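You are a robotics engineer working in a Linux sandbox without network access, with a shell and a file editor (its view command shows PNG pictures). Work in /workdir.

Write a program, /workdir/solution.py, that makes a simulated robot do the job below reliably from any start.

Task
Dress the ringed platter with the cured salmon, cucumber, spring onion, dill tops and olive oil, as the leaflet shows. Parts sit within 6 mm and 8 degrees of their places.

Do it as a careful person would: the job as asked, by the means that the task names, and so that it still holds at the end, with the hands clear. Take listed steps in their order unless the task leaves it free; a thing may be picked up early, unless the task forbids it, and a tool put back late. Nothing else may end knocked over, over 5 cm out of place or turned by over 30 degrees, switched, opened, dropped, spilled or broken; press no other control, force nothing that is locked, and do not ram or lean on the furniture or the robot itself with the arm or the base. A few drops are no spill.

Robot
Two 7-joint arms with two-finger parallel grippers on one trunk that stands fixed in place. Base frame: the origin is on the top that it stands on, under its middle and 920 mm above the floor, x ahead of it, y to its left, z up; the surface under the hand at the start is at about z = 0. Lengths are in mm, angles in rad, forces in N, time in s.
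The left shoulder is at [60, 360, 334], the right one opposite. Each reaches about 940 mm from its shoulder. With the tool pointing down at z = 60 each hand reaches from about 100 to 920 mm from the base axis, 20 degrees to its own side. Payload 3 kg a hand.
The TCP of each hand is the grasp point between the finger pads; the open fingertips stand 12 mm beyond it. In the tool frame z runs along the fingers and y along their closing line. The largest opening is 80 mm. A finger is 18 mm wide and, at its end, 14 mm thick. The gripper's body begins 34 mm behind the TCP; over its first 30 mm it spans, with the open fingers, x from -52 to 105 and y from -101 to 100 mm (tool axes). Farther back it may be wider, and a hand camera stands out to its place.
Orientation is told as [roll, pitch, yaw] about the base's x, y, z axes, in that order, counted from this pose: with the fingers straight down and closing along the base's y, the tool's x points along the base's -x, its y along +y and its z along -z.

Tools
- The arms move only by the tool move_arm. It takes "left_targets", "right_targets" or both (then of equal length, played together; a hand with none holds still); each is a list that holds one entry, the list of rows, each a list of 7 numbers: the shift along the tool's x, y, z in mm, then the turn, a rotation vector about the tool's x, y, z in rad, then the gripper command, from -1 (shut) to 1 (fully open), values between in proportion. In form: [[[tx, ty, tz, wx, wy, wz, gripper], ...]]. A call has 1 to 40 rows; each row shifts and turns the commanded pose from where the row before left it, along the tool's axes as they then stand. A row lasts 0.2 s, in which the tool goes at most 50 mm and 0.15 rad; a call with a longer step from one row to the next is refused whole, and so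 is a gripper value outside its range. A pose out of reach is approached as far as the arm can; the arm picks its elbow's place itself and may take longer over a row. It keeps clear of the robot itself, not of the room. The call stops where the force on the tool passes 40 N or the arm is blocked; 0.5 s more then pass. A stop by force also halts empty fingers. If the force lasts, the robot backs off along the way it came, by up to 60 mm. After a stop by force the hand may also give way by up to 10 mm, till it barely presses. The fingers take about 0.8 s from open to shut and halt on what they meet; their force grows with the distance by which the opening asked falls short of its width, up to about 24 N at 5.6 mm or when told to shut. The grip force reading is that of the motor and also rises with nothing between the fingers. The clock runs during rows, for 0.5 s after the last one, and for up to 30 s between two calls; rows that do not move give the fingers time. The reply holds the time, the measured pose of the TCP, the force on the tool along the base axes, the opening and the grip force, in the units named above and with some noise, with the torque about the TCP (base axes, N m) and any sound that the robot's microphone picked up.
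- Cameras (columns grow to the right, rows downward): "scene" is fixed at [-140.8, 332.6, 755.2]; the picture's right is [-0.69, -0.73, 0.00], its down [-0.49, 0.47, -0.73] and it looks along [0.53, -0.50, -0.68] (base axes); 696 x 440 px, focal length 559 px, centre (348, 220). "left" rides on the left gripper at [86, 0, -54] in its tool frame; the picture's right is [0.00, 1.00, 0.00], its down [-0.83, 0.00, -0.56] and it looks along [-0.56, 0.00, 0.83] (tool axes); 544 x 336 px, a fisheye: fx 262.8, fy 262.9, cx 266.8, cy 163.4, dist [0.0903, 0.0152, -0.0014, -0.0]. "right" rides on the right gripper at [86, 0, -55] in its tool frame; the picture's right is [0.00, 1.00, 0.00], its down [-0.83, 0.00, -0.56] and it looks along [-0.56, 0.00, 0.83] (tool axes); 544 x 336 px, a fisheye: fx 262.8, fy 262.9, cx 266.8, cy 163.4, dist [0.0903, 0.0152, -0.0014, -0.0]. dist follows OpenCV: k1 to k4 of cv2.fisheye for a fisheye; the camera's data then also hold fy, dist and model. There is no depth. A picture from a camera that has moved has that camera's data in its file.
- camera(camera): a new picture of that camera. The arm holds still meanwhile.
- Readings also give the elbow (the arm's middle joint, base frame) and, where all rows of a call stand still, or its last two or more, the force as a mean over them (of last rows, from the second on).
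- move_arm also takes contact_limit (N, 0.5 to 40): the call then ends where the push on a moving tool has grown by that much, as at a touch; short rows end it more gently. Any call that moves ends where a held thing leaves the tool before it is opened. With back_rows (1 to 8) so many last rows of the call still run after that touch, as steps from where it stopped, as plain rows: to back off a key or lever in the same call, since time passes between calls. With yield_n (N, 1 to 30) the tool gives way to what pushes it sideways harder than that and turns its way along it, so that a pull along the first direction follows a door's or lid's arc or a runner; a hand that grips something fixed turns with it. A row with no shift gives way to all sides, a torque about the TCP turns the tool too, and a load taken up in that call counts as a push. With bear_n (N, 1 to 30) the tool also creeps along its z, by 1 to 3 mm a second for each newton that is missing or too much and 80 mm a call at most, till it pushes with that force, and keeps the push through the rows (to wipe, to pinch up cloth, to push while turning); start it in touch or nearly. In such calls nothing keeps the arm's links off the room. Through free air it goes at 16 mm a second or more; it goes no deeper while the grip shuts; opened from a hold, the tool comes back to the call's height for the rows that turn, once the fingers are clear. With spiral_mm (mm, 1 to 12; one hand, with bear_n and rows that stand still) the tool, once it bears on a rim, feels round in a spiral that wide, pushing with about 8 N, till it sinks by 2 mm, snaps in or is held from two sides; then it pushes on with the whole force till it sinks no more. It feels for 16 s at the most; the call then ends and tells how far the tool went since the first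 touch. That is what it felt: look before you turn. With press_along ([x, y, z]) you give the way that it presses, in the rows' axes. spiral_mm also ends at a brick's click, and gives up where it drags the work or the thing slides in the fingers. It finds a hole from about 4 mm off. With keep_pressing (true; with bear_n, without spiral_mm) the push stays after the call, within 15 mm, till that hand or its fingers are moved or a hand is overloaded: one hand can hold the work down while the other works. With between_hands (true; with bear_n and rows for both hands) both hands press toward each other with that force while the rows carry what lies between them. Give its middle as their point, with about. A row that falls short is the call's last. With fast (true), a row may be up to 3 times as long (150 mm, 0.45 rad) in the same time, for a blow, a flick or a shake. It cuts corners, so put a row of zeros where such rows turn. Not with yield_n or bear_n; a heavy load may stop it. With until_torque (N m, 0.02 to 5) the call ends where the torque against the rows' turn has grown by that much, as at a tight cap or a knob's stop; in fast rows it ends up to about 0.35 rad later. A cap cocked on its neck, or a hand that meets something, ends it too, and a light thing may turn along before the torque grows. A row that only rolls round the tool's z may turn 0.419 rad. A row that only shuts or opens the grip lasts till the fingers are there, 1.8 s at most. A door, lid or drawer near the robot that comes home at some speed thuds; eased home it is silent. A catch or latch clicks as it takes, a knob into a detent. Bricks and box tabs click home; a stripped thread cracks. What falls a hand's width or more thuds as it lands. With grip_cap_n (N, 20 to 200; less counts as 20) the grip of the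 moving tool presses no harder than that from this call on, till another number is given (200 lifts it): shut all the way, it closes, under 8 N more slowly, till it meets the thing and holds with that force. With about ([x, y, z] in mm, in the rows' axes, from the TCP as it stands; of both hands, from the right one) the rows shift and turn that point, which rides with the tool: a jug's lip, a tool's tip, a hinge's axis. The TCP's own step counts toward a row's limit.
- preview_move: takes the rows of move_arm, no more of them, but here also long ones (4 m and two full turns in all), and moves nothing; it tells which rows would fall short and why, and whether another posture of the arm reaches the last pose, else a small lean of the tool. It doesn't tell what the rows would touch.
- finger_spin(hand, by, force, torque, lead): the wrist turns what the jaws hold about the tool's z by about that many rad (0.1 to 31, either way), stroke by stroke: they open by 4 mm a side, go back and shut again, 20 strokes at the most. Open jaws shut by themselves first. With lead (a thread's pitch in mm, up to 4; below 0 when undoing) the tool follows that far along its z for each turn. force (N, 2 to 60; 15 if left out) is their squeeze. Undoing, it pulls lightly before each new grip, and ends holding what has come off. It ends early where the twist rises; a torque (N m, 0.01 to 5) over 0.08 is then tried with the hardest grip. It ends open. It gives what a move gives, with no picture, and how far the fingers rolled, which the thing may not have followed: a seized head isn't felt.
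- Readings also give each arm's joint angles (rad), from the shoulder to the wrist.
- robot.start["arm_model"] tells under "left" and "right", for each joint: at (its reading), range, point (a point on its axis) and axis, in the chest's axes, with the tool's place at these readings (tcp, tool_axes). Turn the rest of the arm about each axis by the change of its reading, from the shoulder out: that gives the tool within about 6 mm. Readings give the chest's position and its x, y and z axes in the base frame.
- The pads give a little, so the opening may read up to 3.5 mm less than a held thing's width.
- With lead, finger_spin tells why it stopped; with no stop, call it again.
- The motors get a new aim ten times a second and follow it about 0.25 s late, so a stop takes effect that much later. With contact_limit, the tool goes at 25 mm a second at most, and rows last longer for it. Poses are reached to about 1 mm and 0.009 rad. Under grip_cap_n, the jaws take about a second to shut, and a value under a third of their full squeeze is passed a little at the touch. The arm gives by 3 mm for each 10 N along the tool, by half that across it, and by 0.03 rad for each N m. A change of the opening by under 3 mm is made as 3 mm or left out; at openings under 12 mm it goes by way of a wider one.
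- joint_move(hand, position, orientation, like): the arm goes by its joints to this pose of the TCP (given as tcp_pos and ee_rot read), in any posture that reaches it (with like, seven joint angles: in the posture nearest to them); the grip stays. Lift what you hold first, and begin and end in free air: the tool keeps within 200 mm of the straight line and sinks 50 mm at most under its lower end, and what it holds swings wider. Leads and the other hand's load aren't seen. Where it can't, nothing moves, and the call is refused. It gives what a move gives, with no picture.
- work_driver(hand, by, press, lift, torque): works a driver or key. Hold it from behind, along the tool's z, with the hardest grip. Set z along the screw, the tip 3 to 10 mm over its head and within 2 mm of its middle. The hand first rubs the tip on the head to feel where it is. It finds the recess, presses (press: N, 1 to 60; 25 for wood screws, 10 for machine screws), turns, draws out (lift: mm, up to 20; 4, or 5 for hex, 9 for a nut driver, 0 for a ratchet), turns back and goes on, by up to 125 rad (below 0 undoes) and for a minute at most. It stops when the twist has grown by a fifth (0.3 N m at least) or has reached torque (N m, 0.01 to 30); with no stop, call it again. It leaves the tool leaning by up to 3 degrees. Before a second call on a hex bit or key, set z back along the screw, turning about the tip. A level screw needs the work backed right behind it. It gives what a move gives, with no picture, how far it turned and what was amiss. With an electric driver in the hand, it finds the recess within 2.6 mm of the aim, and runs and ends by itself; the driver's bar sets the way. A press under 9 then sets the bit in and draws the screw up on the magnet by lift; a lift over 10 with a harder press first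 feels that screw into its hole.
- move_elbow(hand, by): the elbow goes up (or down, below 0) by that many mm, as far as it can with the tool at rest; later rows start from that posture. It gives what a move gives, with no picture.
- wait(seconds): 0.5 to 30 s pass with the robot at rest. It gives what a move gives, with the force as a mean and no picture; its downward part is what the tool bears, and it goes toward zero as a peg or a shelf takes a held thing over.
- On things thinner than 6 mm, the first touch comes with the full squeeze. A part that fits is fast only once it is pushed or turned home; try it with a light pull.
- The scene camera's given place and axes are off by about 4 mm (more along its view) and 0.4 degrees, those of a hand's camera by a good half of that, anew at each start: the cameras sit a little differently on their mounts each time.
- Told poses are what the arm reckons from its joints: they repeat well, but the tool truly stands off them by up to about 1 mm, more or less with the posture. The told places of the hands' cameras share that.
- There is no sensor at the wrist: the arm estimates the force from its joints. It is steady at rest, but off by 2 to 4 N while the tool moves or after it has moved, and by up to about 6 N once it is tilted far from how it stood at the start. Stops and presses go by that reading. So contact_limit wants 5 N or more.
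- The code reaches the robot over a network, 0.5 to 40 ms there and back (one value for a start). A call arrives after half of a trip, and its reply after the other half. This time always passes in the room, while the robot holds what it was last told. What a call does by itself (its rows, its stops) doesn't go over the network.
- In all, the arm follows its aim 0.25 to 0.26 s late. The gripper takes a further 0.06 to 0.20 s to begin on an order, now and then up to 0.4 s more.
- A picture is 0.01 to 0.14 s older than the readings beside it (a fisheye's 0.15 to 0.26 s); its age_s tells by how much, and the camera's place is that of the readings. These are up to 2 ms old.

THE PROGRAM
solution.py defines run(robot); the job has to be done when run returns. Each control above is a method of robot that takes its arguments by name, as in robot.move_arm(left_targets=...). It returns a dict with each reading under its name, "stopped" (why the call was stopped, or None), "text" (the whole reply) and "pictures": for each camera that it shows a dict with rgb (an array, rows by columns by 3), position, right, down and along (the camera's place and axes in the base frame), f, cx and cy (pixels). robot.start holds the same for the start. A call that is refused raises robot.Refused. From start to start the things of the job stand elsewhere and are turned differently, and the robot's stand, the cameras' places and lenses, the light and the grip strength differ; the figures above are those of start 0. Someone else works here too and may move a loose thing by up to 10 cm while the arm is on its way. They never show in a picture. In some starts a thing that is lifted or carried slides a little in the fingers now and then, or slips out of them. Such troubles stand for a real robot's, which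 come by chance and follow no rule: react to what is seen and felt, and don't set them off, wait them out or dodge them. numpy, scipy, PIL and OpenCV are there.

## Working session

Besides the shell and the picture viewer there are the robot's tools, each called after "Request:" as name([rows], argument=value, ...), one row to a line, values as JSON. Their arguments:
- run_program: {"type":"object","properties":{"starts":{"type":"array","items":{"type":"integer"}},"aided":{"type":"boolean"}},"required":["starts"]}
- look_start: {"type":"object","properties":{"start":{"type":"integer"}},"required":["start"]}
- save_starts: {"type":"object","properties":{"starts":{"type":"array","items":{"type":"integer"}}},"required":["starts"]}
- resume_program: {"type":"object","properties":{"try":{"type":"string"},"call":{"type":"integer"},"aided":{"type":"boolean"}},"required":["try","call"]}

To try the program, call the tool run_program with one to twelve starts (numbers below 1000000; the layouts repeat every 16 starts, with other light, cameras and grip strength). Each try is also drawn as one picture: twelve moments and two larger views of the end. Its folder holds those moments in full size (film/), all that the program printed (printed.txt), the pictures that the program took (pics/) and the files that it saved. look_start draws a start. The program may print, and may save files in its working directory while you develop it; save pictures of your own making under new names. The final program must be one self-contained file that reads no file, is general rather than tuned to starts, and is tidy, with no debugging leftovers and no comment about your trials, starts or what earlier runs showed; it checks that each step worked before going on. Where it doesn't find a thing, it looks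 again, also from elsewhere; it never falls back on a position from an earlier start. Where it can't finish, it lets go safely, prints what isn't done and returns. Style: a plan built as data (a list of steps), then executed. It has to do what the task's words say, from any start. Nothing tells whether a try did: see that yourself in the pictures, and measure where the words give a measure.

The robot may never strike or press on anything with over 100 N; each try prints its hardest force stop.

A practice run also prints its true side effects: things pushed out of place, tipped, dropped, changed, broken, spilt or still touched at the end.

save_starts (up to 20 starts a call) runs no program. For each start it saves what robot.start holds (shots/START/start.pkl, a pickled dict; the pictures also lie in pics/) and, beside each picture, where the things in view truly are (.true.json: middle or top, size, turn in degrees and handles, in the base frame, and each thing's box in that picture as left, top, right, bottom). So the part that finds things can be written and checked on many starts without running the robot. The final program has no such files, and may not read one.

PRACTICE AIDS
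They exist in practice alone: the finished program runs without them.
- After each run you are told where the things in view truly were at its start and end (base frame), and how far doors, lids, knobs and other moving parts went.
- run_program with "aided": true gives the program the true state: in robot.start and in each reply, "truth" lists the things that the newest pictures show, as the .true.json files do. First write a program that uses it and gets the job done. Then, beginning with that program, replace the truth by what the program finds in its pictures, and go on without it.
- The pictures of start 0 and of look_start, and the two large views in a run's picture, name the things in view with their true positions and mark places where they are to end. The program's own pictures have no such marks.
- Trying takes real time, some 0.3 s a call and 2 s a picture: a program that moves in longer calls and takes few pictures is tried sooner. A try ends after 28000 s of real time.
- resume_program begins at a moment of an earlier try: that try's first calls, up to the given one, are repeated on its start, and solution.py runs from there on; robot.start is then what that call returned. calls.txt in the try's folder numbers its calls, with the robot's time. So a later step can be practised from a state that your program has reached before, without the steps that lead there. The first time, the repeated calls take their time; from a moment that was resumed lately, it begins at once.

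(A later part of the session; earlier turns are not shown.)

View /workdir/v/a.png

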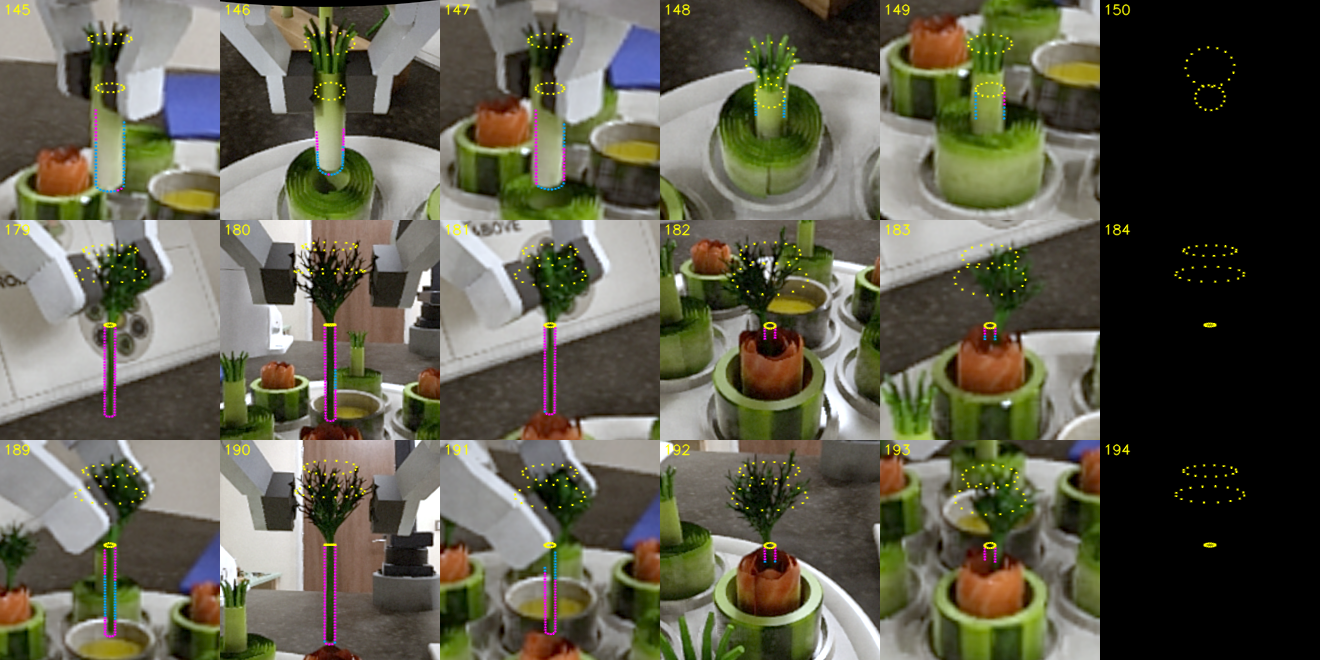

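```bash
cd /workdir/dev; ls; wc -l src/*.py x_dev.py; cat src/00_head.py src/10_geom.py src/20_chain.py src/30_scene.py
```

```text
base.py
cam.py
d.sh
data.py
ed.py
fake.py
kin0.py
kin1.py
lib.py
mk.sh
mont.py
rl.py
show.py
sim.py
src
t1.py
t10.py
t11.py
t12.py
t13.py
t14.py
t15.py
t16.py
t17.py
t18.py
t2.py
t3.py
t4.py
t5.py
t6.py
t7.py
t8.py
t9.py
topmap.py
x_cal.py
x_cal2.py
x_collect.py
x_dev.py
    24 src/00_head.py
   103 src/10_geom.py
   150 src/20_chain.py
   195 src/30_scene.py
   138 src/40_view.py
   171 src/50_counter.py
   137 src/52_fit.py
   224 src/54_detect.py
   316 src/60_arm.py
   247 src/70_grasp.py
   152 src/80_lookout.py
   242 src/85_cook.py
    63 x_dev.py
  2162 total
"""Dress the ringed platter as its leaflet shows.

The hand cameras map the counter and measure each part; a model of the arms and of the counter
chooses the hand, the grasp and the way. Lengths are in mm, angles in rad, poses are 4 x 4
matrices in the base frame.
"""
from collections import namedtuple
from contextlib import suppress
from dataclasses import dataclass, field, replace

import cv2
import numpy as np
from scipy import ndimage
from scipy.optimize import least_squares
from scipy.sparse.csgraph import dijkstra
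from scipy.spatial.transform import Rotation

UP = np.array([0.0, 0.0, 1.0])
DOWNWARD = np.diag([-1.0, 1.0, -1.0])
DEG = np.pi / 180


class Setback(Exception):
    """A step did not work out; it may be tried again from a fresh look."""
# ---------------------------------------------------------------- geometry


def norm(v):
    return np.linalg.norm(v, axis=-1)


def unit(v):
    v = np.asarray(v, float)
    return v / np.maximum(norm(v), 1e-9)[..., None]


def angle_between(a, b):
    return np.arccos(np.clip(np.sum(unit(a) * unit(b), axis=-1), -1, 1))


def heading(angle):
    angle = np.asarray(angle, float)
    return np.stack([np.cos(angle), np.sin(angle), np.zeros_like(angle)], -1)


def circle(radius, height, count):
    return radius * heading(np.arange(count) * 2 * np.pi / count) + height * UP


def turn(axis, angle):
    """Rotation matrices about one unit axis, for an angle or an array of angles."""
    k = np.cross(np.eye(3), axis)
    angle = np.asarray(angle, float)[..., None, None]
    return np.eye(3) + np.sin(angle) * k + (1 - np.cos(angle)) * (k @ k)


def swing(a, b):
    """The least rotation that takes direction a to direction b."""
    axis = np.cross(a, b)
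    if norm(axis) < 1e-6:
        axis = np.cross(a, np.eye(3)[np.argmin(np.abs(a))])
    return turn(unit(axis), angle_between(a, b))


def attitude(yaw, lean):
    """The tool's axes: pointing down, then leaning so that its camera rises, then turned."""
    return turn(UP, yaw) @ DOWNWARD @ turn(np.eye(3)[1], lean)


def pose(position=(0, 0, 0), rotation=np.eye(3)):
    position, rotation = np.asarray(position, float), np.asarray(rotation, float)
    result = np.zeros(np.broadcast_shapes(position.shape[:-1], rotation.shape[:-2]) + (4, 4))
    result[..., :3, :3], result[..., :3, 3], result[..., 3, 3] = rotation, position, 1
    return result


def inverse(frames):
    back = np.swapaxes(frames[..., :3, :3], -1, -2)
    return pose(-(back @ frames[..., :3, 3:])[..., 0], back)


def shifted(frames, by):
    return pose(frames[..., :3, 3] + by, frames[..., :3, :3])


def carried(frames, points):
    """Points (n, 3), given in a frame or in each of many, as points of the base frame."""
    return points @ np.swapaxes(frames[..., :3, :3], -1, -2) + frames[..., None, :3, 3]


def rotation_vector(matrix):
    return Rotation.from_matrix(matrix).as_rotvec()


def rotation_matrix(vector):
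    return Rotation.from_rotvec(vector).as_matrix()


def batches(values, size):
    return [values[k:k + size] for k in range(0, len(values), size)]


def beads(capsules):
    """Balls (x, y, z, radius) that fill capsules given as (from, to, radius)."""
    rows = []
    for a, b, radius in capsules:
        count = 2 + int(norm(np.subtract(b, a)) / max(0.7 * radius, 4))
        rows += [(*point, radius) for point in np.linspace(a, b, count)]
    return np.array(rows)


def prism_distance(sideways, upward):
    """Signed distance from a prism, from the signed distances across it and along it."""
    outside = np.hypot(np.maximum(sideways, 0), np.maximum(upward, 0))
    return outside + np.minimum(np.maximum(sideways, upward), 0)


def rectangle_distance(points, sides):
    return prism_distance(np.abs(points[..., 0]) - sides[0] / 2,
                          np.abs(points[..., 1]) - sides[1] / 2)


def ball_gap(a, radii_a, b, radii_b):
    """The least gap between two sets of balls; a holds one set for each posture."""
    square = (a * a).sum(-1)[..., None] + (b * b).sum(-1)[..., None, :]
    square = square - 2 * a @ np.swapaxes(b, -1, -2)
    return ((np.sqrt(np.maximum(square, 0)) - radii_b).min(-1) - radii_a).min(-1)
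# ---------------------------------------------------------------- the robot's body

STRETCHED = np.array([0, 0, 0, 0, 0, np.pi, 0])

# Capsules of each link of the right arm, stretched upward, measured from its shoulder.
LINK_CAPSULES = [
    [((0, 0, -334), (0, 0, -260), 72), ((-95, 40, -334), (-95, -40, -334), 60),
     ((-45, 38, -300), (-45, -38, -300), 55)],
    [((0, 0, -220), (0, 0, -150), 58), ((0, 0, -150), (0, -70, 0), 57),
     ((0, -82, 0), (0, 0, 0), 58)],
    [((0, 0, 0), (0, 82, 0), 58), ((0, 70, 0), (0, 0, 150), 57)],
    [((0, 0, 190), (0, 0, 245), 57), ((0, 0, 245), (82, 60, 316), 56)],
    [((82, 0, 316), (82, -62, 316), 55), ((82, -60, 316), (0, 0, 395), 55)],
    [((0, 0, 400), (0, 0, 480), 57), ((0, 30, 510), (0, 85, 600), 38),
     ((0, 85, 600), (0, 90, 680), 38), ((0, 80, 700), (0, 0, 700), 50)],
    [((0, 0, 700), (88, 0, 700), 48), ((88, 0, 738), (88, 0, 670), 46)],
    [((88, 0, 660), (88, 0, 620), 45)],
]
# Capsules of the right hand in its tool frame: body, wrist handle, camera, bracket, cable.
HAND_CAPSULES = [
    ((0, -78, -56), (0, 78, -56), 26), ((0, -78, -84), (0, 78, -84), 28),
    ((0, -25, -122), (0, -62, -122), 27), ((88, -6, -58), (88, 6, -58), 19),
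    ((30, 0, -104), (76, 0, -72), 16), ((-37, 0, -50), (-37, 0, -100), 16),
]
# Sections of a finger: z in the tool frame, half its width, its thickness.
FINGER_SECTIONS = [(12, 9, 14), (5, 9, 15), (-3, 9, 16), (-11, 10, 22), (-20, 10, 27),
                   (-30, 10, 28)]
FINGER = np.array([(x * half, y * thick, z) for z, half, thick in FINGER_SECTIONS
                   for x in (-1, 0, 1) for y in (0, 0.5, 1)])
MAST = beads([((-85, 0, 0), (-95, 0, 1000), 48), ((-60, 0, 120), (40, 0, 120), 52),
              ((0, 0, 0), (0, 0, 60), 60)])


def finger_points(gap):
    """Points that fill the two fingers, in the tool frame."""
    points = FINGER + [0, gap / 2, 0]
    return np.vstack([points, points * [1, -1, 1]])


class Chain:
    """Kinematics and bulk of one arm. Methods take many postures or poses at once."""

    def __init__(self, model, chest):
        self.low, self.high = np.array(model["range"]).T
        self.axes, self.points = unit(model["axis"]), np.array(model["point"]) + chest
        self.rest = np.array(model["at"])
        axes = Rotation.from_matrix(np.array(model["tool_axes"]).T).as_matrix()
        links = self.links(STRETCHED)
        self.axes = (links[:7, :3, :3] @ self.axes[..., None])[..., 0].round()
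        self.points = carried(links[:7], self.points[:, None])[:, 0]
        self.tool = links[7] @ pose(np.array(model["tcp"]) + chest, axes)
        self.rest = STRETCHED
        self.signs = self.axes.sum(1)
        self.shoulder = self.points[0]
        mirror = np.array([1, -np.sign(self.shoulder[1]), 1, 1])
        groups = [beads(group) * mirror + [*self.shoulder, 0] for group in LINK_CAPSULES]
        self.hand = beads(HAND_CAPSULES) * mirror
        fingers = [((0, -26, 2), (0, 26, 2), 13), ((0, -40, -20), (0, 40, -20), 14)]
        hand = beads(HAND_CAPSULES + fingers) * mirror
        groups.append(np.c_[carried(self.tool, hand[:, :3]), hand[:, 3]])
        self.groups = groups
        self.owner = np.concatenate([[k] * len(group) for k, group in enumerate(groups)])
        self.radii = np.concatenate(groups)[:, 3]

    def joint(self, k, angle):
        rotation = turn(self.axes[k], angle - self.rest[k])
        return pose(self.points[k] - rotation @ self.points[k], rotation)

    def links(self, q):
        frames = [np.broadcast_to(np.eye(4), q.shape[:-1] + (4, 4))]
        for k in range(7):
            frames.append(frames[-1] @ self.joint(k, q[..., k]))
        return np.stack(frames, -3)

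    def tool_pose(self, q):
        return self.links(q)[..., 7, :, :] @ self.tool

    def balls(self, q):
        links = self.links(q)
        return np.concatenate([carried(links[..., min(k, 7), :, :], group[:, :3])
                               for k, group in enumerate(self.groups)], -2)

    def leeway(self, q):
        """How far the joint nearest to an end of its range is from it."""
        return np.minimum(q - self.low, self.high - q).min(-1)

    def own_gap(self, balls):
        """The least gap between links of this arm that can meet."""
        gaps = []
        for near, far in ((self.owner <= 2, self.owner >= 5), (self.owner == 5, self.owner == 8)):
            gaps.append(ball_gap(balls[..., near, :], self.radii[near],
                                 balls[..., far, :], self.radii[far]))
        return np.minimum(gaps[0], gaps[1] + 15)

    def postures(self, targets):
        """All postures that reach each target, for a range of the last joint's angle.

        Returns the postures and, for each, the number of its target.
        """
        shoulder, elbow, wrist = self.shoulder, self.points[3], self.points[4]
        q7 = np.linspace(self.low[6] + 0.1, self.high[6] - 0.1, 72)
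        link6 = targets[:, None] @ inverse(self.tool) @ inverse(self.joint(6, q7))
        seen = carried(inverse(link6), shoulder[None])[..., 0, :] - wrist
        upper, lower = shoulder - elbow, wrist - elbow
        cosine = (upper @ upper + lower @ lower - norm(seen) ** 2) / (2 * norm(upper) * norm(lower))
        q4 = 2 * np.pi - angle_between(upper, lower) - np.arccos(np.clip(cosine, -1, 1))
        wanted = carried(self.joint(3, -q4), shoulder[None])[..., 0, :] - wrist
        ratio = wanted[..., 2] / np.maximum(np.hypot(seen[..., 0], seen[..., 2]), 1e-9)
        reached = (np.abs(cosine) < 0.985) & (np.abs(ratio) < 1)
        found = []
        for bend in (-1, 1):
            a6 = bend * np.arccos(np.clip(ratio, -1, 1)) - np.arctan2(seen[..., 0], seen[..., 2])
            r6 = turn(self.axes[5], a6)
            bent = (r6 @ seen[..., None])[..., 0]
            a5 = np.arctan2(wanted[..., 1], wanted[..., 0]) - np.arctan2(bent[..., 1], bent[..., 0])
            r = link6[..., :3, :3] @ np.swapaxes(turn(self.axes[3], q4) @ turn(UP, a5) @ r6, -1, -2)
            for way in (-1, 1):
                found.append(np.stack([
                    self.signs[0] * np.arctan2(way * r[..., 1, 2], way * r[..., 0, 2]),
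                    way * np.arccos(np.clip(r[..., 2, 2], -1, 1)),
                    self.signs[2] * np.arctan2(way * r[..., 2, 1], -way * r[..., 2, 0]),
                    q4, self.signs[4] * a5, a6 + np.pi, q7 + 0 * q4], -1))
        middle = (self.low + self.high) / 2
        q = (np.stack(found, 2) - middle + np.pi) % (2 * np.pi) - np.pi + middle
        valid = reached[..., None] & (self.leeway(q) > 0.04)
        return q[valid], np.nonzero(valid)[0]

    def follow(self, q, shift, steps):
        """The postures on a straight move of the tool, by the least motion of the joints.

        Returns them as (n, steps + 1, 7), and whether each move stays within reach.
        """
        start = self.tool_pose(q)
        track, good = [q], np.ones(len(q), bool)
        for k in range(1, steps + 1):
            aim = shifted(start, shift * k / steps)
            for _ in range(3):
                links = self.links(q)
                tool = links[:, 7] @ self.tool
                axes = (links[:, :7, :3, :3] @ self.axes[..., None])[..., 0]
                arms = tool[:, None, :3, 3] - carried(links[:, :7], self.points[:, None])[:, :, 0]
                columns = np.concatenate([np.cross(axes, arms) / 1000, axes], -1)
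                twist = np.cross(tool[:, :3, :3], aim[:, :3, :3], axis=1).sum(-1) / 2
                error = np.concatenate([(aim - tool)[:, :3, 3] / 1000, twist], -1)
                square = np.swapaxes(columns, 1, 2) @ columns + 1e-5 * np.eye(6)
                q = q + (columns @ np.linalg.solve(square, error[..., None]))[..., 0]
            rate = np.abs(q - track[-1]).max(-1) * steps / np.maximum(norm(shift), 1)
            good &= (norm(error) < 1e-3) & (self.leeway(q) > 0.04) & (rate < 0.014)
            track.append(q)
        return np.stack(track, 1), good
# ---------------------------------------------------------------- the things on the counter


@dataclass(frozen=True)
class Kind:
    """A kind of part. All are round; heights run along the axis from the lower end."""
    name: str
    colour: str
    bulk: tuple       # cylinders (from, to, radius) that enclose it
    outline: tuple    # circles (height, radius) that span what the cameras measure
    handle: tuple     # the heights between which the pads may hold it
    width: float      # the opening at which the pads touch it
    bite: float       # by how much they close further, to hold it unharmed
    rim: tuple = ()   # height, radius and width of a bright band on its top
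    crown: tuple = ()  # circles that span its leaves

    @property
    def height(self):
        return self.bulk[-1][1]

    @property
    def radius(self):
        return self.bulk[-1][2]

    @property
    def slender(self):
        return len(self.bulk) > 1


OIL = Kind("olive oil dish", "yellow", ((0, 27, 24.5),), ((17, 21.0), (27, 21.8)),
           (10, 27), 48.0, 3.0, rim=(27, 23.2, 2.0))
CUP = Kind("cucumber cup", "green", ((0, 26, 23),), ((0, 22.8), (25.7, 22.8)),
           (8, 26), 46.0, 3.0, rim=(25.7, 20.0, 6.0))
CURL = Kind("cucumber curl", "green", ((0, 27, 22.5),), ((0, 21.5), (25, 21.5)),
            (8, 25), 44.5, 3.2)
SALMON = Kind("salmon roll", "red", ((0, 30, 14),), ((0, 13.2), (27, 13.4)),
              (3, 28), 27.5, 2.0)
ONION = Kind("spring onion brush", "green", ((0, 48, 6.5), (48, 64, 9)), ((0, 5.6), (41, 5.4)),
             (38, 58), 12.8, 2.3, crown=((41, 5.4), (60, 8)))
DILL = Kind("dill top", "green", ((0, 40, 2.5), (40, 52, 9), (52, 72, 15)), ((0, 2.0), (38, 2.0)),
            (52, 66), 33.5, 2.0, crown=((38, 2), (58, 13), (67, 10)))


@dataclass(eq=False)
class Part:
    kind: Kind
    foot: np.ndarray
    axis: np.ndarray
    step: tuple = None       # the step of the plan that it fulfils where it is
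    inspected: bool = False  # it has been looked at from close by
    failures: int = 0        # how often it could not be taken

    def at(self, height):
        return self.foot + self.axis * height

    @property
    def middle(self):
        return self.at(self.kind.height / 2)

    @property
    def tilt(self):
        return angle_between(self.axis, UP)

    @property
    def frame(self):
        return pose(self.foot, swing(UP, self.axis))

    def moved(self, frame):
        return Part(self.kind, carried(frame, self.foot[None])[0], frame[:3, :3] @ self.axis)

    def balls(self):
        return beads([(self.at(a + min(r, b - a) / 2), self.at(b - min(r, b - a) / 2), r)
                      for a, b, r in self.kind.bulk])

    def distance(self, points):
        height = (points - self.foot) @ self.axis
        across = norm(points - self.foot - height[..., None] * self.axis)
        return np.min([prism_distance(across - r, np.abs(height - (a + b) / 2) - (b - a) / 2)
                       for a, b, r in self.kind.bulk], 0)


PLATTER_RADIUS, PLATTER_RIM, PLATTER_FLOOR = 115.3, 14.0, 9.0
RING_CIRCLE, RING_RADIUS, RING_TOP = 68.0, 29.0, 12.0
BOARD_TOP, PLATE_TOP = 8.0, 28.0
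RACK_SIZE, RACK_FLOOR = np.array([200.0, 44.0, 22.0]), 5.0
RACK_HOLES = np.arange(-80, 81, 32)
LEAFLET_SIZE = np.array([193.0, 420.0, 265.0])
WORK_WIDTH = 400.0
MAP_CORNER, MAP_CELL, MAP_SHAPE = np.array([60.0, -780.0]), 3.0, (250, 440)


def map_points(height):
    cells = MAP_CORNER + MAP_CELL * np.stack(np.indices(MAP_SHAPE), -1)
    return np.dstack([cells, np.full(MAP_SHAPE, float(height))])


def map_lookup(grid, points):
    index = np.moveaxis((points[..., :2] - MAP_CORNER) / MAP_CELL, -1, 0)
    return ndimage.map_coordinates(grid, index, order=1, mode="nearest")


@dataclass
class Scene:
    """What is known of the counter."""
    platter: np.ndarray = None   # frame under its middle, x toward the ring nearest the leaflet
    platter_radius: float = PLATTER_RADIUS
    leaflet: np.ndarray = None   # frame at the middle of its lower edge, x toward its back
    rack: np.ndarray = None      # frame under its middle, x along it
    boards: np.ndarray = field(  # map of the signed distance from the cutting boards
        default_factory=lambda: np.full(MAP_SHAPE, 200.0))
    bare: np.ndarray = None      # map of how far the bare counter extends round each cell
    unknown: float = 270.0       # the height up to which things may stand that are not mapped yet
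    columns: list = field(default_factory=list)
    plates: list = field(default_factory=list)
    parts: list = field(default_factory=list)

    def loose_parts(self, kind=None):
        return [part for part in self.parts if part.step is None and kind in (None, part.kind)]

    def discs(self):
        return [(self.platter[:2, 3], PLATTER_RADIUS, PLATTER_RIM)] + self.plates

    def in_work_area(self, points):
        return np.abs(points[..., 1] - self.platter[1, 3] - 40) < WORK_WIDTH

    def support(self, points):
        """The height of the surface under each point."""
        height = np.where(map_lookup(self.boards, points) < 0, BOARD_TOP, 0.0)
        on_platter = norm(points[..., :2] - self.platter[:2, 3]) < PLATTER_RADIUS
        return np.where(on_platter, PLATTER_FLOOR, height)

    def leaflet_distance(self, points):
        x, y, z = np.moveaxis(carried(inverse(self.leaflet), points), -1, 0)
        depth, width, height = LEAFLET_SIZE
        off_face = (z * depth - x * height) / np.hypot(depth, height)
        return prism_distance(np.abs(y) - width / 2, np.maximum(off_face, z - height))

    def leaflet_outline(self):
        corners = LEAFLET_SIZE * np.array([(0, -0.5, 0), (0, 0.5, 0), (1, 0.5, 1), (1, -0.5, 1)])
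        sides = np.linspace(corners, np.roll(corners, -1, 0), 20, axis=1)
        return carried(self.leaflet, sides.reshape(-1, 3))

    def rack_distance(self, points):
        if self.rack is None:
            return np.full(points.shape[:-1], np.inf)
        across = rectangle_distance(carried(inverse(self.rack), points), RACK_SIZE)
        return prism_distance(across, points[..., 2] - RACK_SIZE[2])

    def column_distance(self, points):
        """Distance of each point from the columns that carry the robot's shoulders."""
        across = np.min([norm(points[..., :2] - column) for column in self.columns], 0)
        z = points[..., 2]
        return prism_distance(across - np.interp(z, (90, 150), (72, 58)), z - 390)

    def may_hold_part(self, points):
        return self.in_work_area(points) & (self.leaflet_distance(points) > 8)

    def has_room_for(self, part):
        """Whether the part can be where it seems to be: in no other, and above the counter."""
        upper = part.at(0.75 * part.kind.height)[None]
        return (min(part.foot[2], upper[0, 2]) > -5
                and all(other.distance(upper)[0] > 0 for other in self.parts if other is not part))

    def hides(self, points, eye, but=()):
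        """Whether a part, the rack or the platter's rings stand between each point and the eye."""
        steps = np.array([0, 2, 5, 9, 14, 20, 27, 35, 44, 54, 65, 77])
        line = points[:, None] + unit(eye - points)[:, None] * steps[:, None]
        hidden = (self.support(points) == PLATTER_FLOOR) & (points[:, 2] < RING_TOP + 1)
        for part in self.parts:
            if part not in but and (norm(points - part.middle) < 120).any():
                hidden |= (part.distance(line) < 1.5).any(1)
        return hidden | (self.rack_distance(line) < 1).any(1)

    def distance(self, points, but=()):
        """Signed distance of each point from everything known, except the parts in `but`."""
        z = points[..., 2]
        if self.leaflet is None:
            return z - self.unknown
        unseen = prism_distance(WORK_WIDTH + 150 - np.abs(points[..., 1] - self.platter[1, 3]),
                                z - 290)
        result = np.minimum(self.leaflet_distance(points) - 6, unseen)
        low = points[z < 190]
        height = low[:, 2]
        gaps = [height - self.unknown,
                prism_distance(map_lookup(self.boards, low), height - BOARD_TOP)]
        gaps += [prism_distance(norm(low[:, :2] - middle) - radius, height - top)
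                 for middle, radius, top in self.discs()]
        gaps = np.min(gaps + [self.rack_distance(low)], 0)
        for part in self.parts:
            if part not in but:
                x, y, _ = part.middle
                near = np.flatnonzero((np.abs(low[:, 0] - x) < 130) & (np.abs(low[:, 1] - y) < 130))
                gaps[near] = np.minimum(gaps[near], part.distance(low[near]))
        result[z < 190] = np.minimum(result[z < 190], gaps)
        return result
```

```bash
cd /workdir/dev; cat src/60_arm.py
```

```text
# ---------------------------------------------------------------- moving an arm

BODY_MARGIN = 33.0    # what the robot keeps between its own links
ROOM_MARGIN = 18.0    # kept from the things on the counter while travelling
TRAVEL_FLOOR = 50.0   # nothing travels lower than this
TOUCH_FORCE = 6.0
JOINT_WEIGHTS = np.array([1.0, 1.0, 1.0, 1.0, 0.7, 0.7, 0.45])
EASY_POSTURE = np.array([0, -0.3, 0, 2.3, 0, 1.1, 0])


def spill_room(tools, load):
    """By how many more degrees the load may tilt in each tool pose."""
    if load is None or load.kind is not OIL:
        return np.full(tools.shape[:-2], 180.0)
    return 9 - angle_between(tools[..., :3, :3] @ load.axis, UP) / DEG


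class Arm:
    """One arm of the robot: its readings, its moves and the checks before them."""

    def __init__(self, robot, side, scene):
        self.robot, self.side, self.scene = robot, side, scene
        self.other = None
        self.load = None   # the part in the fingers, in the tool frame
        self.opening = 80.0       # the opening that frees that part
        self.error = np.zeros(3)  # how far the tool was last seen to stand off its reading
        self.shunned = []  # tool poses at which a grasp went wrong
        self.claimed = []  # postures that the other arm has to leave free
        start = robot.start
        self.chain = Chain(start["arm_model"][side], np.array(start["chest position"]))
        scene.columns.append(self.chain.shoulder[:2])
        self.read(start)
        self.asked_gap = min(self.gap, 80.0)
        self.lens = Lens(start["pictures"][side])
        self.mount = inverse(self.tool) @ camera_pose(start["pictures"][side])
        self.fixtures = np.vstack([MAST, [*start["pictures"]["scene"]["position"], 25]])
        self.parked = EASY_POSTURE + [0, -0.25, 0, 0, 0, 0.25, 0]
        self.parked[0] = 0.8 * self.chain.signs[0] * np.sign(self.chain.shoulder[1])
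        self.random = np.random.default_rng(0)

    def read(self, reply):
        turned = Rotation.from_euler("xyz", reply[f"{self.side}_ee_rot"]).as_matrix()
        self.tool = pose(reply[f"{self.side}_tcp_pos"], turned @ DOWNWARD)
        self.q = np.array(reply[f"{self.side}_joint angles"])
        self.gap = reply[f"{self.side}_finger_gap"]
        self.grip_force = reply[f"{self.side}_grip_force"]
        return reply

    # -- checks

    def other_balls(self, *postures):
        """The bulk of the rest of the robot, with the other arm in all of the postures."""
        chain = self.other.chain
        return np.vstack([np.c_[chain.balls(q), chain.radii] for q in postures] + [self.fixtures])

    def body_gap(self, q, *other_postures):
        """The least gap between this arm and the rest of the robot, for each posture."""
        chain, rest = self.chain, self.other_balls(*other_postures)
        balls = chain.balls(q)
        moving = chain.owner >= 2
        return np.minimum(chain.own_gap(balls),
                          ball_gap(balls[..., moving, :], chain.radii[moving],
                                   rest[:, :3], rest[:, 3]))

    def column_gap(self, tools):
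        hand = self.chain.hand
        return (self.scene.column_distance(carried(tools, hand[:, :3])) - hand[:, 3]).min(-1)

    def link_gap(self, q):
        """The least gap between the links behind the hand and the things on the counter."""
        links = (self.chain.owner >= 3) & (self.chain.owner <= 7)
        gaps = self.scene.distance(self.chain.balls(q)[..., links, :]) - self.chain.radii[links]
        return gaps.min(-1)

    def hand_gaps(self, tools, opening, but=()):
        """The least gaps of the fingers and of the hand's body, for each tool pose."""
        hand = self.chain.hand
        fingers = self.scene.distance(carried(tools, finger_points(opening)), but)
        body = self.scene.distance(carried(tools, hand[:, :3]), but) - hand[:, 3]
        return fingers.min(-1), body.min(-1)

    def travel_room(self, tools, load, but=()):
        """By how much the hand and its load exceed the room that they need to travel."""
        fingers = beads([((0, -46, 0), (0, 46, 0), 13)])
        balls = np.vstack([self.chain.hand, fingers] + ([load.balls()] if load else []))
        points = carried(tools, balls[:, :3])
        room = np.minimum(self.scene.distance(points, but) - ROOM_MARGIN,
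                          points[..., 2] - TRAVEL_FLOOR)
        return (room - balls[:, 3]).min(-1)

    def slack(self, q):
        """By how much each posture exceeds all margins for travelling."""
        tools = self.chain.tool_pose(q)
        return np.stack([self.body_gap(q, self.other.q, *self.other.claimed) - BODY_MARGIN,
                         self.link_gap(q) - ROOM_MARGIN, self.travel_room(tools, self.load),
                         spill_room(tools, self.load)], -1)

    def ranked_postures(self, tools, costs, near):
        """Postures for the tool poses, the handiest first, in batches of (postures, numbers)."""
        for best in batches(np.argsort(costs)[:min(1000, np.isfinite(costs).sum())], 250):
            q, index = self.chain.postures(tools[best])
            way = norm((q - near) * JOINT_WEIGHTS)
            strain = 0.5 * np.abs(q[:, 2]) + 0.25 * np.abs(q[:, 4])
            strain += 3 * np.maximum(0.35 - self.chain.leeway(q), 0)
            for batch in batches(np.argsort(costs[best[index]] + 0.5 * way + strain)[:4000], 40):
                yield q[batch], best[index[batch]]

    # -- travelling by the joints

    def route(self, goal):
        """Postures that lead to the goal by straight joint moves, or None."""
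        floor = np.minimum(self.slack(np.array([self.q, goal])).min(0) - 2, -2)

        def passable(a, b):
            q = np.linspace(a, b, 3 + int(norm((b - a) * JOINT_WEIGHTS) / 0.04))
            path = self.chain.tool_pose(q)[:, :3, 3]
            stray = norm(path - np.linspace(path[0], path[-1], len(path))).max()
            sink = min(path[0, 2], path[-1, 2]) - path[:, 2].min()
            return stray < 150 and sink < 30 and (self.slack(q) > floor).all()

        if passable(self.q, goal):
            return [goal]
        ends = np.array([self.q, goal])
        outward = unit((self.chain.tool_pose(ends)[:, :3, 3] - self.chain.shoulder) * [1, 1, 0])
        nodes = [ends, EASY_POSTURE[None]]
        for shift in (UP * 120, UP * 60 + outward * 120):
            raised = self.chain.follow(ends, shift, 3)[0][:, 1:]
            nodes.append(np.linspace(raised[0], raised[1], 5).reshape(-1, 7))
        nodes = np.vstack(nodes)
        spread = self.random.uniform(0.05, 0.5, (400, 1)) * self.random.normal(size=(400, 7))
        extra = np.vstack([nodes[2:], self.level_postures(ends),
                           nodes[self.random.integers(len(nodes), size=400)] + spread])
        extra = extra[self.chain.leeway(extra) > 0.08]
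        nodes = np.vstack([ends, extra[(self.slack(extra) > 0).all(-1)]])
        lengths = norm((nodes[:, None] - nodes) * JOINT_WEIGHTS)
        costs = lengths + 0.15 * lengths ** 2 + 0.3
        costs[0, 1] = costs[1, 0] = np.inf
        checked = set()
        for _ in range(400):
            total, before = dijkstra(costs, indices=0, return_predecessors=True)
            if np.isinf(total[1]):
                break
            path = [1]
            while path[0] != 0:
                path.insert(0, before[path[0]])
            for a, b in zip(path, path[1:]):
                if (a, b) not in checked and not passable(nodes[a], nodes[b]):
                    costs[a, b] = costs[b, a] = np.inf
                    break
                checked.add((a, b))
            else:
                return list(nodes[path[1:]])
        return None

    def level_postures(self, ends):
        """Postures above the way between two others, with the tool tilted as at its end."""
        between = ends[0] + self.random.uniform(size=(40, 1)) * (ends[1] - ends[0])
        tools, upward = self.chain.tool_pose(between), self.chain.tool_pose(ends[1])[2, :3]
        level = [swing(rotation @ upward, UP) @ rotation for rotation in tools[:, :3, :3]]
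        spins = turn(UP, self.random.uniform(-1.45, 1.45, 40) ** 3)
        places = tools[:, :3, 3] + self.random.uniform((0, -40, 10), (90, 40, 80), (40, 3))
        q, index = self.chain.postures(pose(places, spins @ level))
        return q[np.argsort(norm((q - between[index]) * JOINT_WEIGHTS))[:160:2]]

    def travel(self, goal):
        route = self.route(goal)
        if route is None:
            raise Setback(f"no clear way for the {self.side} arm")
        for q in route:
            tool = self.chain.tool_pose(q)
            angles = Rotation.from_matrix(tool[:3, :3] @ DOWNWARD).as_euler("xyz")
            try:
                reply = self.robot.joint_move(hand=self.side, position=tool[:3, 3].tolist(),
                                              orientation=angles.tolist(), like=q.tolist())
            except self.robot.Refused as refusal:
                raise Setback(f"the {self.side} arm refused a move: {refusal}") from None
            if self.read(reply)["stopped"]:
                raise Setback(f"the {self.side} arm {reply['stopped']}")

    def travel_to_any(self, tools, costs):
        """Go to the handiest of the tool poses that is clear, and return its number."""
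        setback, tries = Setback(f"no clear posture for the {self.side} arm"), 0
        roomy = (self.travel_room(tools, self.load) > 4) & (self.column_gap(tools) > BODY_MARGIN)
        hand, rest = self.chain.hand[::2], self.other_balls(self.other.q, *self.other.claimed)
        for batch in batches(np.flatnonzero(roomy), 500):
            gaps = ball_gap(carried(tools[batch], hand[:, :3]), hand[:, 3], rest[:, :3], rest[:, 3])
            roomy[batch] = gaps > BODY_MARGIN + 6
        for q, index in self.ranked_postures(tools, np.where(roomy, costs, np.inf), self.q):
            clear = np.flatnonzero((self.slack(q) > 4).all(-1))
            if len(clear):
                try:
                    self.travel(q[clear[0]])
                    return index[clear[0]]
                except Setback as reason:
                    setback, tries = reason, tries + 1
                    if tries == 3:
                        break
        raise setback

    def park(self):
        """Go high up to the arm's own side, unless it is there."""
        if np.abs(self.q - self.parked).max() > 0.2:
            self.travel(self.parked)

    def take_the_floor(self):
        """Get the other arm out of the way."""
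        try:
            self.other.park()
        except Setback:
            self.park()
            self.other.park()

    # -- straight moves and the grip

    def rows(self, target):
        """Rows for a straight move from where the tool is."""
        change = inverse(self.tool) @ target
        spin = rotation_vector(change[:3, :3])
        count = int(np.clip(np.ceil(max(norm(change[:3, 3]) / 5, norm(spin) / 0.05)), 1, 40))
        return [[*(rotation_matrix(-spin * k / count) @ change[:3, 3] / count).tolist(),
                 *(spin / count).tolist(), self.asked_gap / 40 - 1] for k in range(count)]

    def play(self, rows, **options):
        return self.read(self.robot.move_arm(**{f"{self.side}_targets": [rows]}, **options))

    def move(self, target):
        """Go straight to the target, unless a touch stops the tool twice at the same place.

        Returns by how much the tool stays short of it.
        """
        short = np.inf
        for _ in range(5):
            stopped = self.play(self.rows(target), contact_limit=TOUCH_FORCE)["stopped"]
            before, short = short, norm((target - self.tool)[:3, 3])
            if short < (1.5 if stopped else 0.4) or short > before - 1.5:
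                break
        return short

    def set_gap(self, gap):
        self.asked_gap = float(np.clip(gap, 0, 80))
        self.play([[0, 0, 0, 0, 0, 0, self.asked_gap / 40 - 1]])

    def squeeze(self, kind, holds):
        """Close on a part, each time a little further, till the fingers hold it."""
        for further in (0, 1, 2, 3):
            self.set_gap(max(holds.width - kind.bite - further, 2))
            if self.grip_force > 2:
                return
            self.set_gap(holds.opening)
        raise Setback(f"the fingers missed the {kind.name}")

    def has_grip(self):
        if self.grip_force < 1:
            self.read(self.robot.wait(seconds=0.5))
        return self.grip_force > 0.7

    def check_grip(self):
        if not self.has_grip():
            raise Setback("it has slipped out of the fingers")

    # -- looking

    def look(self):
        self.read(self.robot.wait(seconds=0.5))
        picture = self.robot.camera(camera=self.side)["pictures"][self.side]
        own = self.chain.owner <= 5
        bodies = np.vstack([np.c_[self.chain.balls(self.q), self.chain.radii][own],
                            self.other_balls(self.other.q)])
        return View(picture, self.lens, self.tool, self.gap, bodies)

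    def look_down(self, eye, bearing):
        """A picture straight down from `eye`, its long side about along the bearing."""
        options = [(side + off, lean) for side in (-90, 90) for off in (-30, 0, 30)
                   for lean in (38, 25)]
        rotations = np.array([attitude(bearing + yaw * DEG, lean * DEG) for yaw, lean in options])
        costs = np.array([abs(abs(yaw) - 90) / 20 - lean / 10 for yaw, lean in options])
        self.travel_to_any(pose(eye - rotations @ self.mount[:3, 3], rotations), costs)
        return self.look()

    def look_at(self, target, distance, slant, unlike=(), toward=()):
        self.go_to_see(target, distance, slant, unlike, toward)
        return self.look()

    def go_to_see(self, target, distance, slant, unlike, toward):
        """Aim the camera at the target from about that far, and about `slant` off the vertical.

        It looks from another side than the views in `unlike`, and by preference from
        one of the sides in `toward`.
        """
        options = [(heading(side * DEG), step) for side in range(0, 360, 20) for step in range(7)]
        sides, steps = (np.array(column) for column in zip(*options))
        slants = np.interp(steps, (0, 4), (slant, max(slant, 58 * DEG)))[:, None]
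        lines = np.sin(slants) * sides + np.cos(slants) * UP
        eyes = target + lines * (distance * (1 + 0.12 * steps))[:, None]
        costs = 1.2 * steps
        if len(toward):
            costs += 4 * np.min([angle_between(sides, side) for side in toward], 0) ** 2
        for view in unlike:
            costs += 9 * np.maximum(1.3 * slant - angle_between(lines, view.eye - target), 0)
        sight = target + np.linspace(0.3, 1, 12)[:, None] * (eyes - target)[:, None]
        costs += 20 * (self.scene.column_distance(sight).min(-1) < 25)
        hand = self.other.chain.hand
        costs += 6 * (ball_gap(sight, 0, carried(self.other.tool, hand[:, :3]), hand[:, 3]) < 10)
        if self.scene.leaflet is not None:
            costs += 20 * (self.scene.leaflet_distance(sight).min(-1) < 10)
            aimed_at = [part for part in self.scene.parts if norm(part.middle - target) < 20]
            near = target + circle(12, -3, 6)
            costs += [4 * self.scene.hides(near, eye, aimed_at).mean() for eye in eyes]
        turns = [(attitude(yaw * DEG, lean * DEG), abs(lean) / 80)
                 for yaw in range(0, 360, 20) for lean in range(-48, 49, 16)]
        rotations = np.array([rotation for rotation, _ in turns])
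        tools = pose(eyes[:, None] - rotations @ self.mount[:3, 3], rotations)
        spot = self.lens.project(carried(inverse(tools @ self.mount), target[None])[..., 0, :])
        off = norm((spot - self.lens.centre - (0, 5)) / (190, 85))
        costs = costs[:, None] + [cost for _, cost in turns] + off ** 2
        self.travel_to_any(tools[off < 1], costs[off < 1])
```

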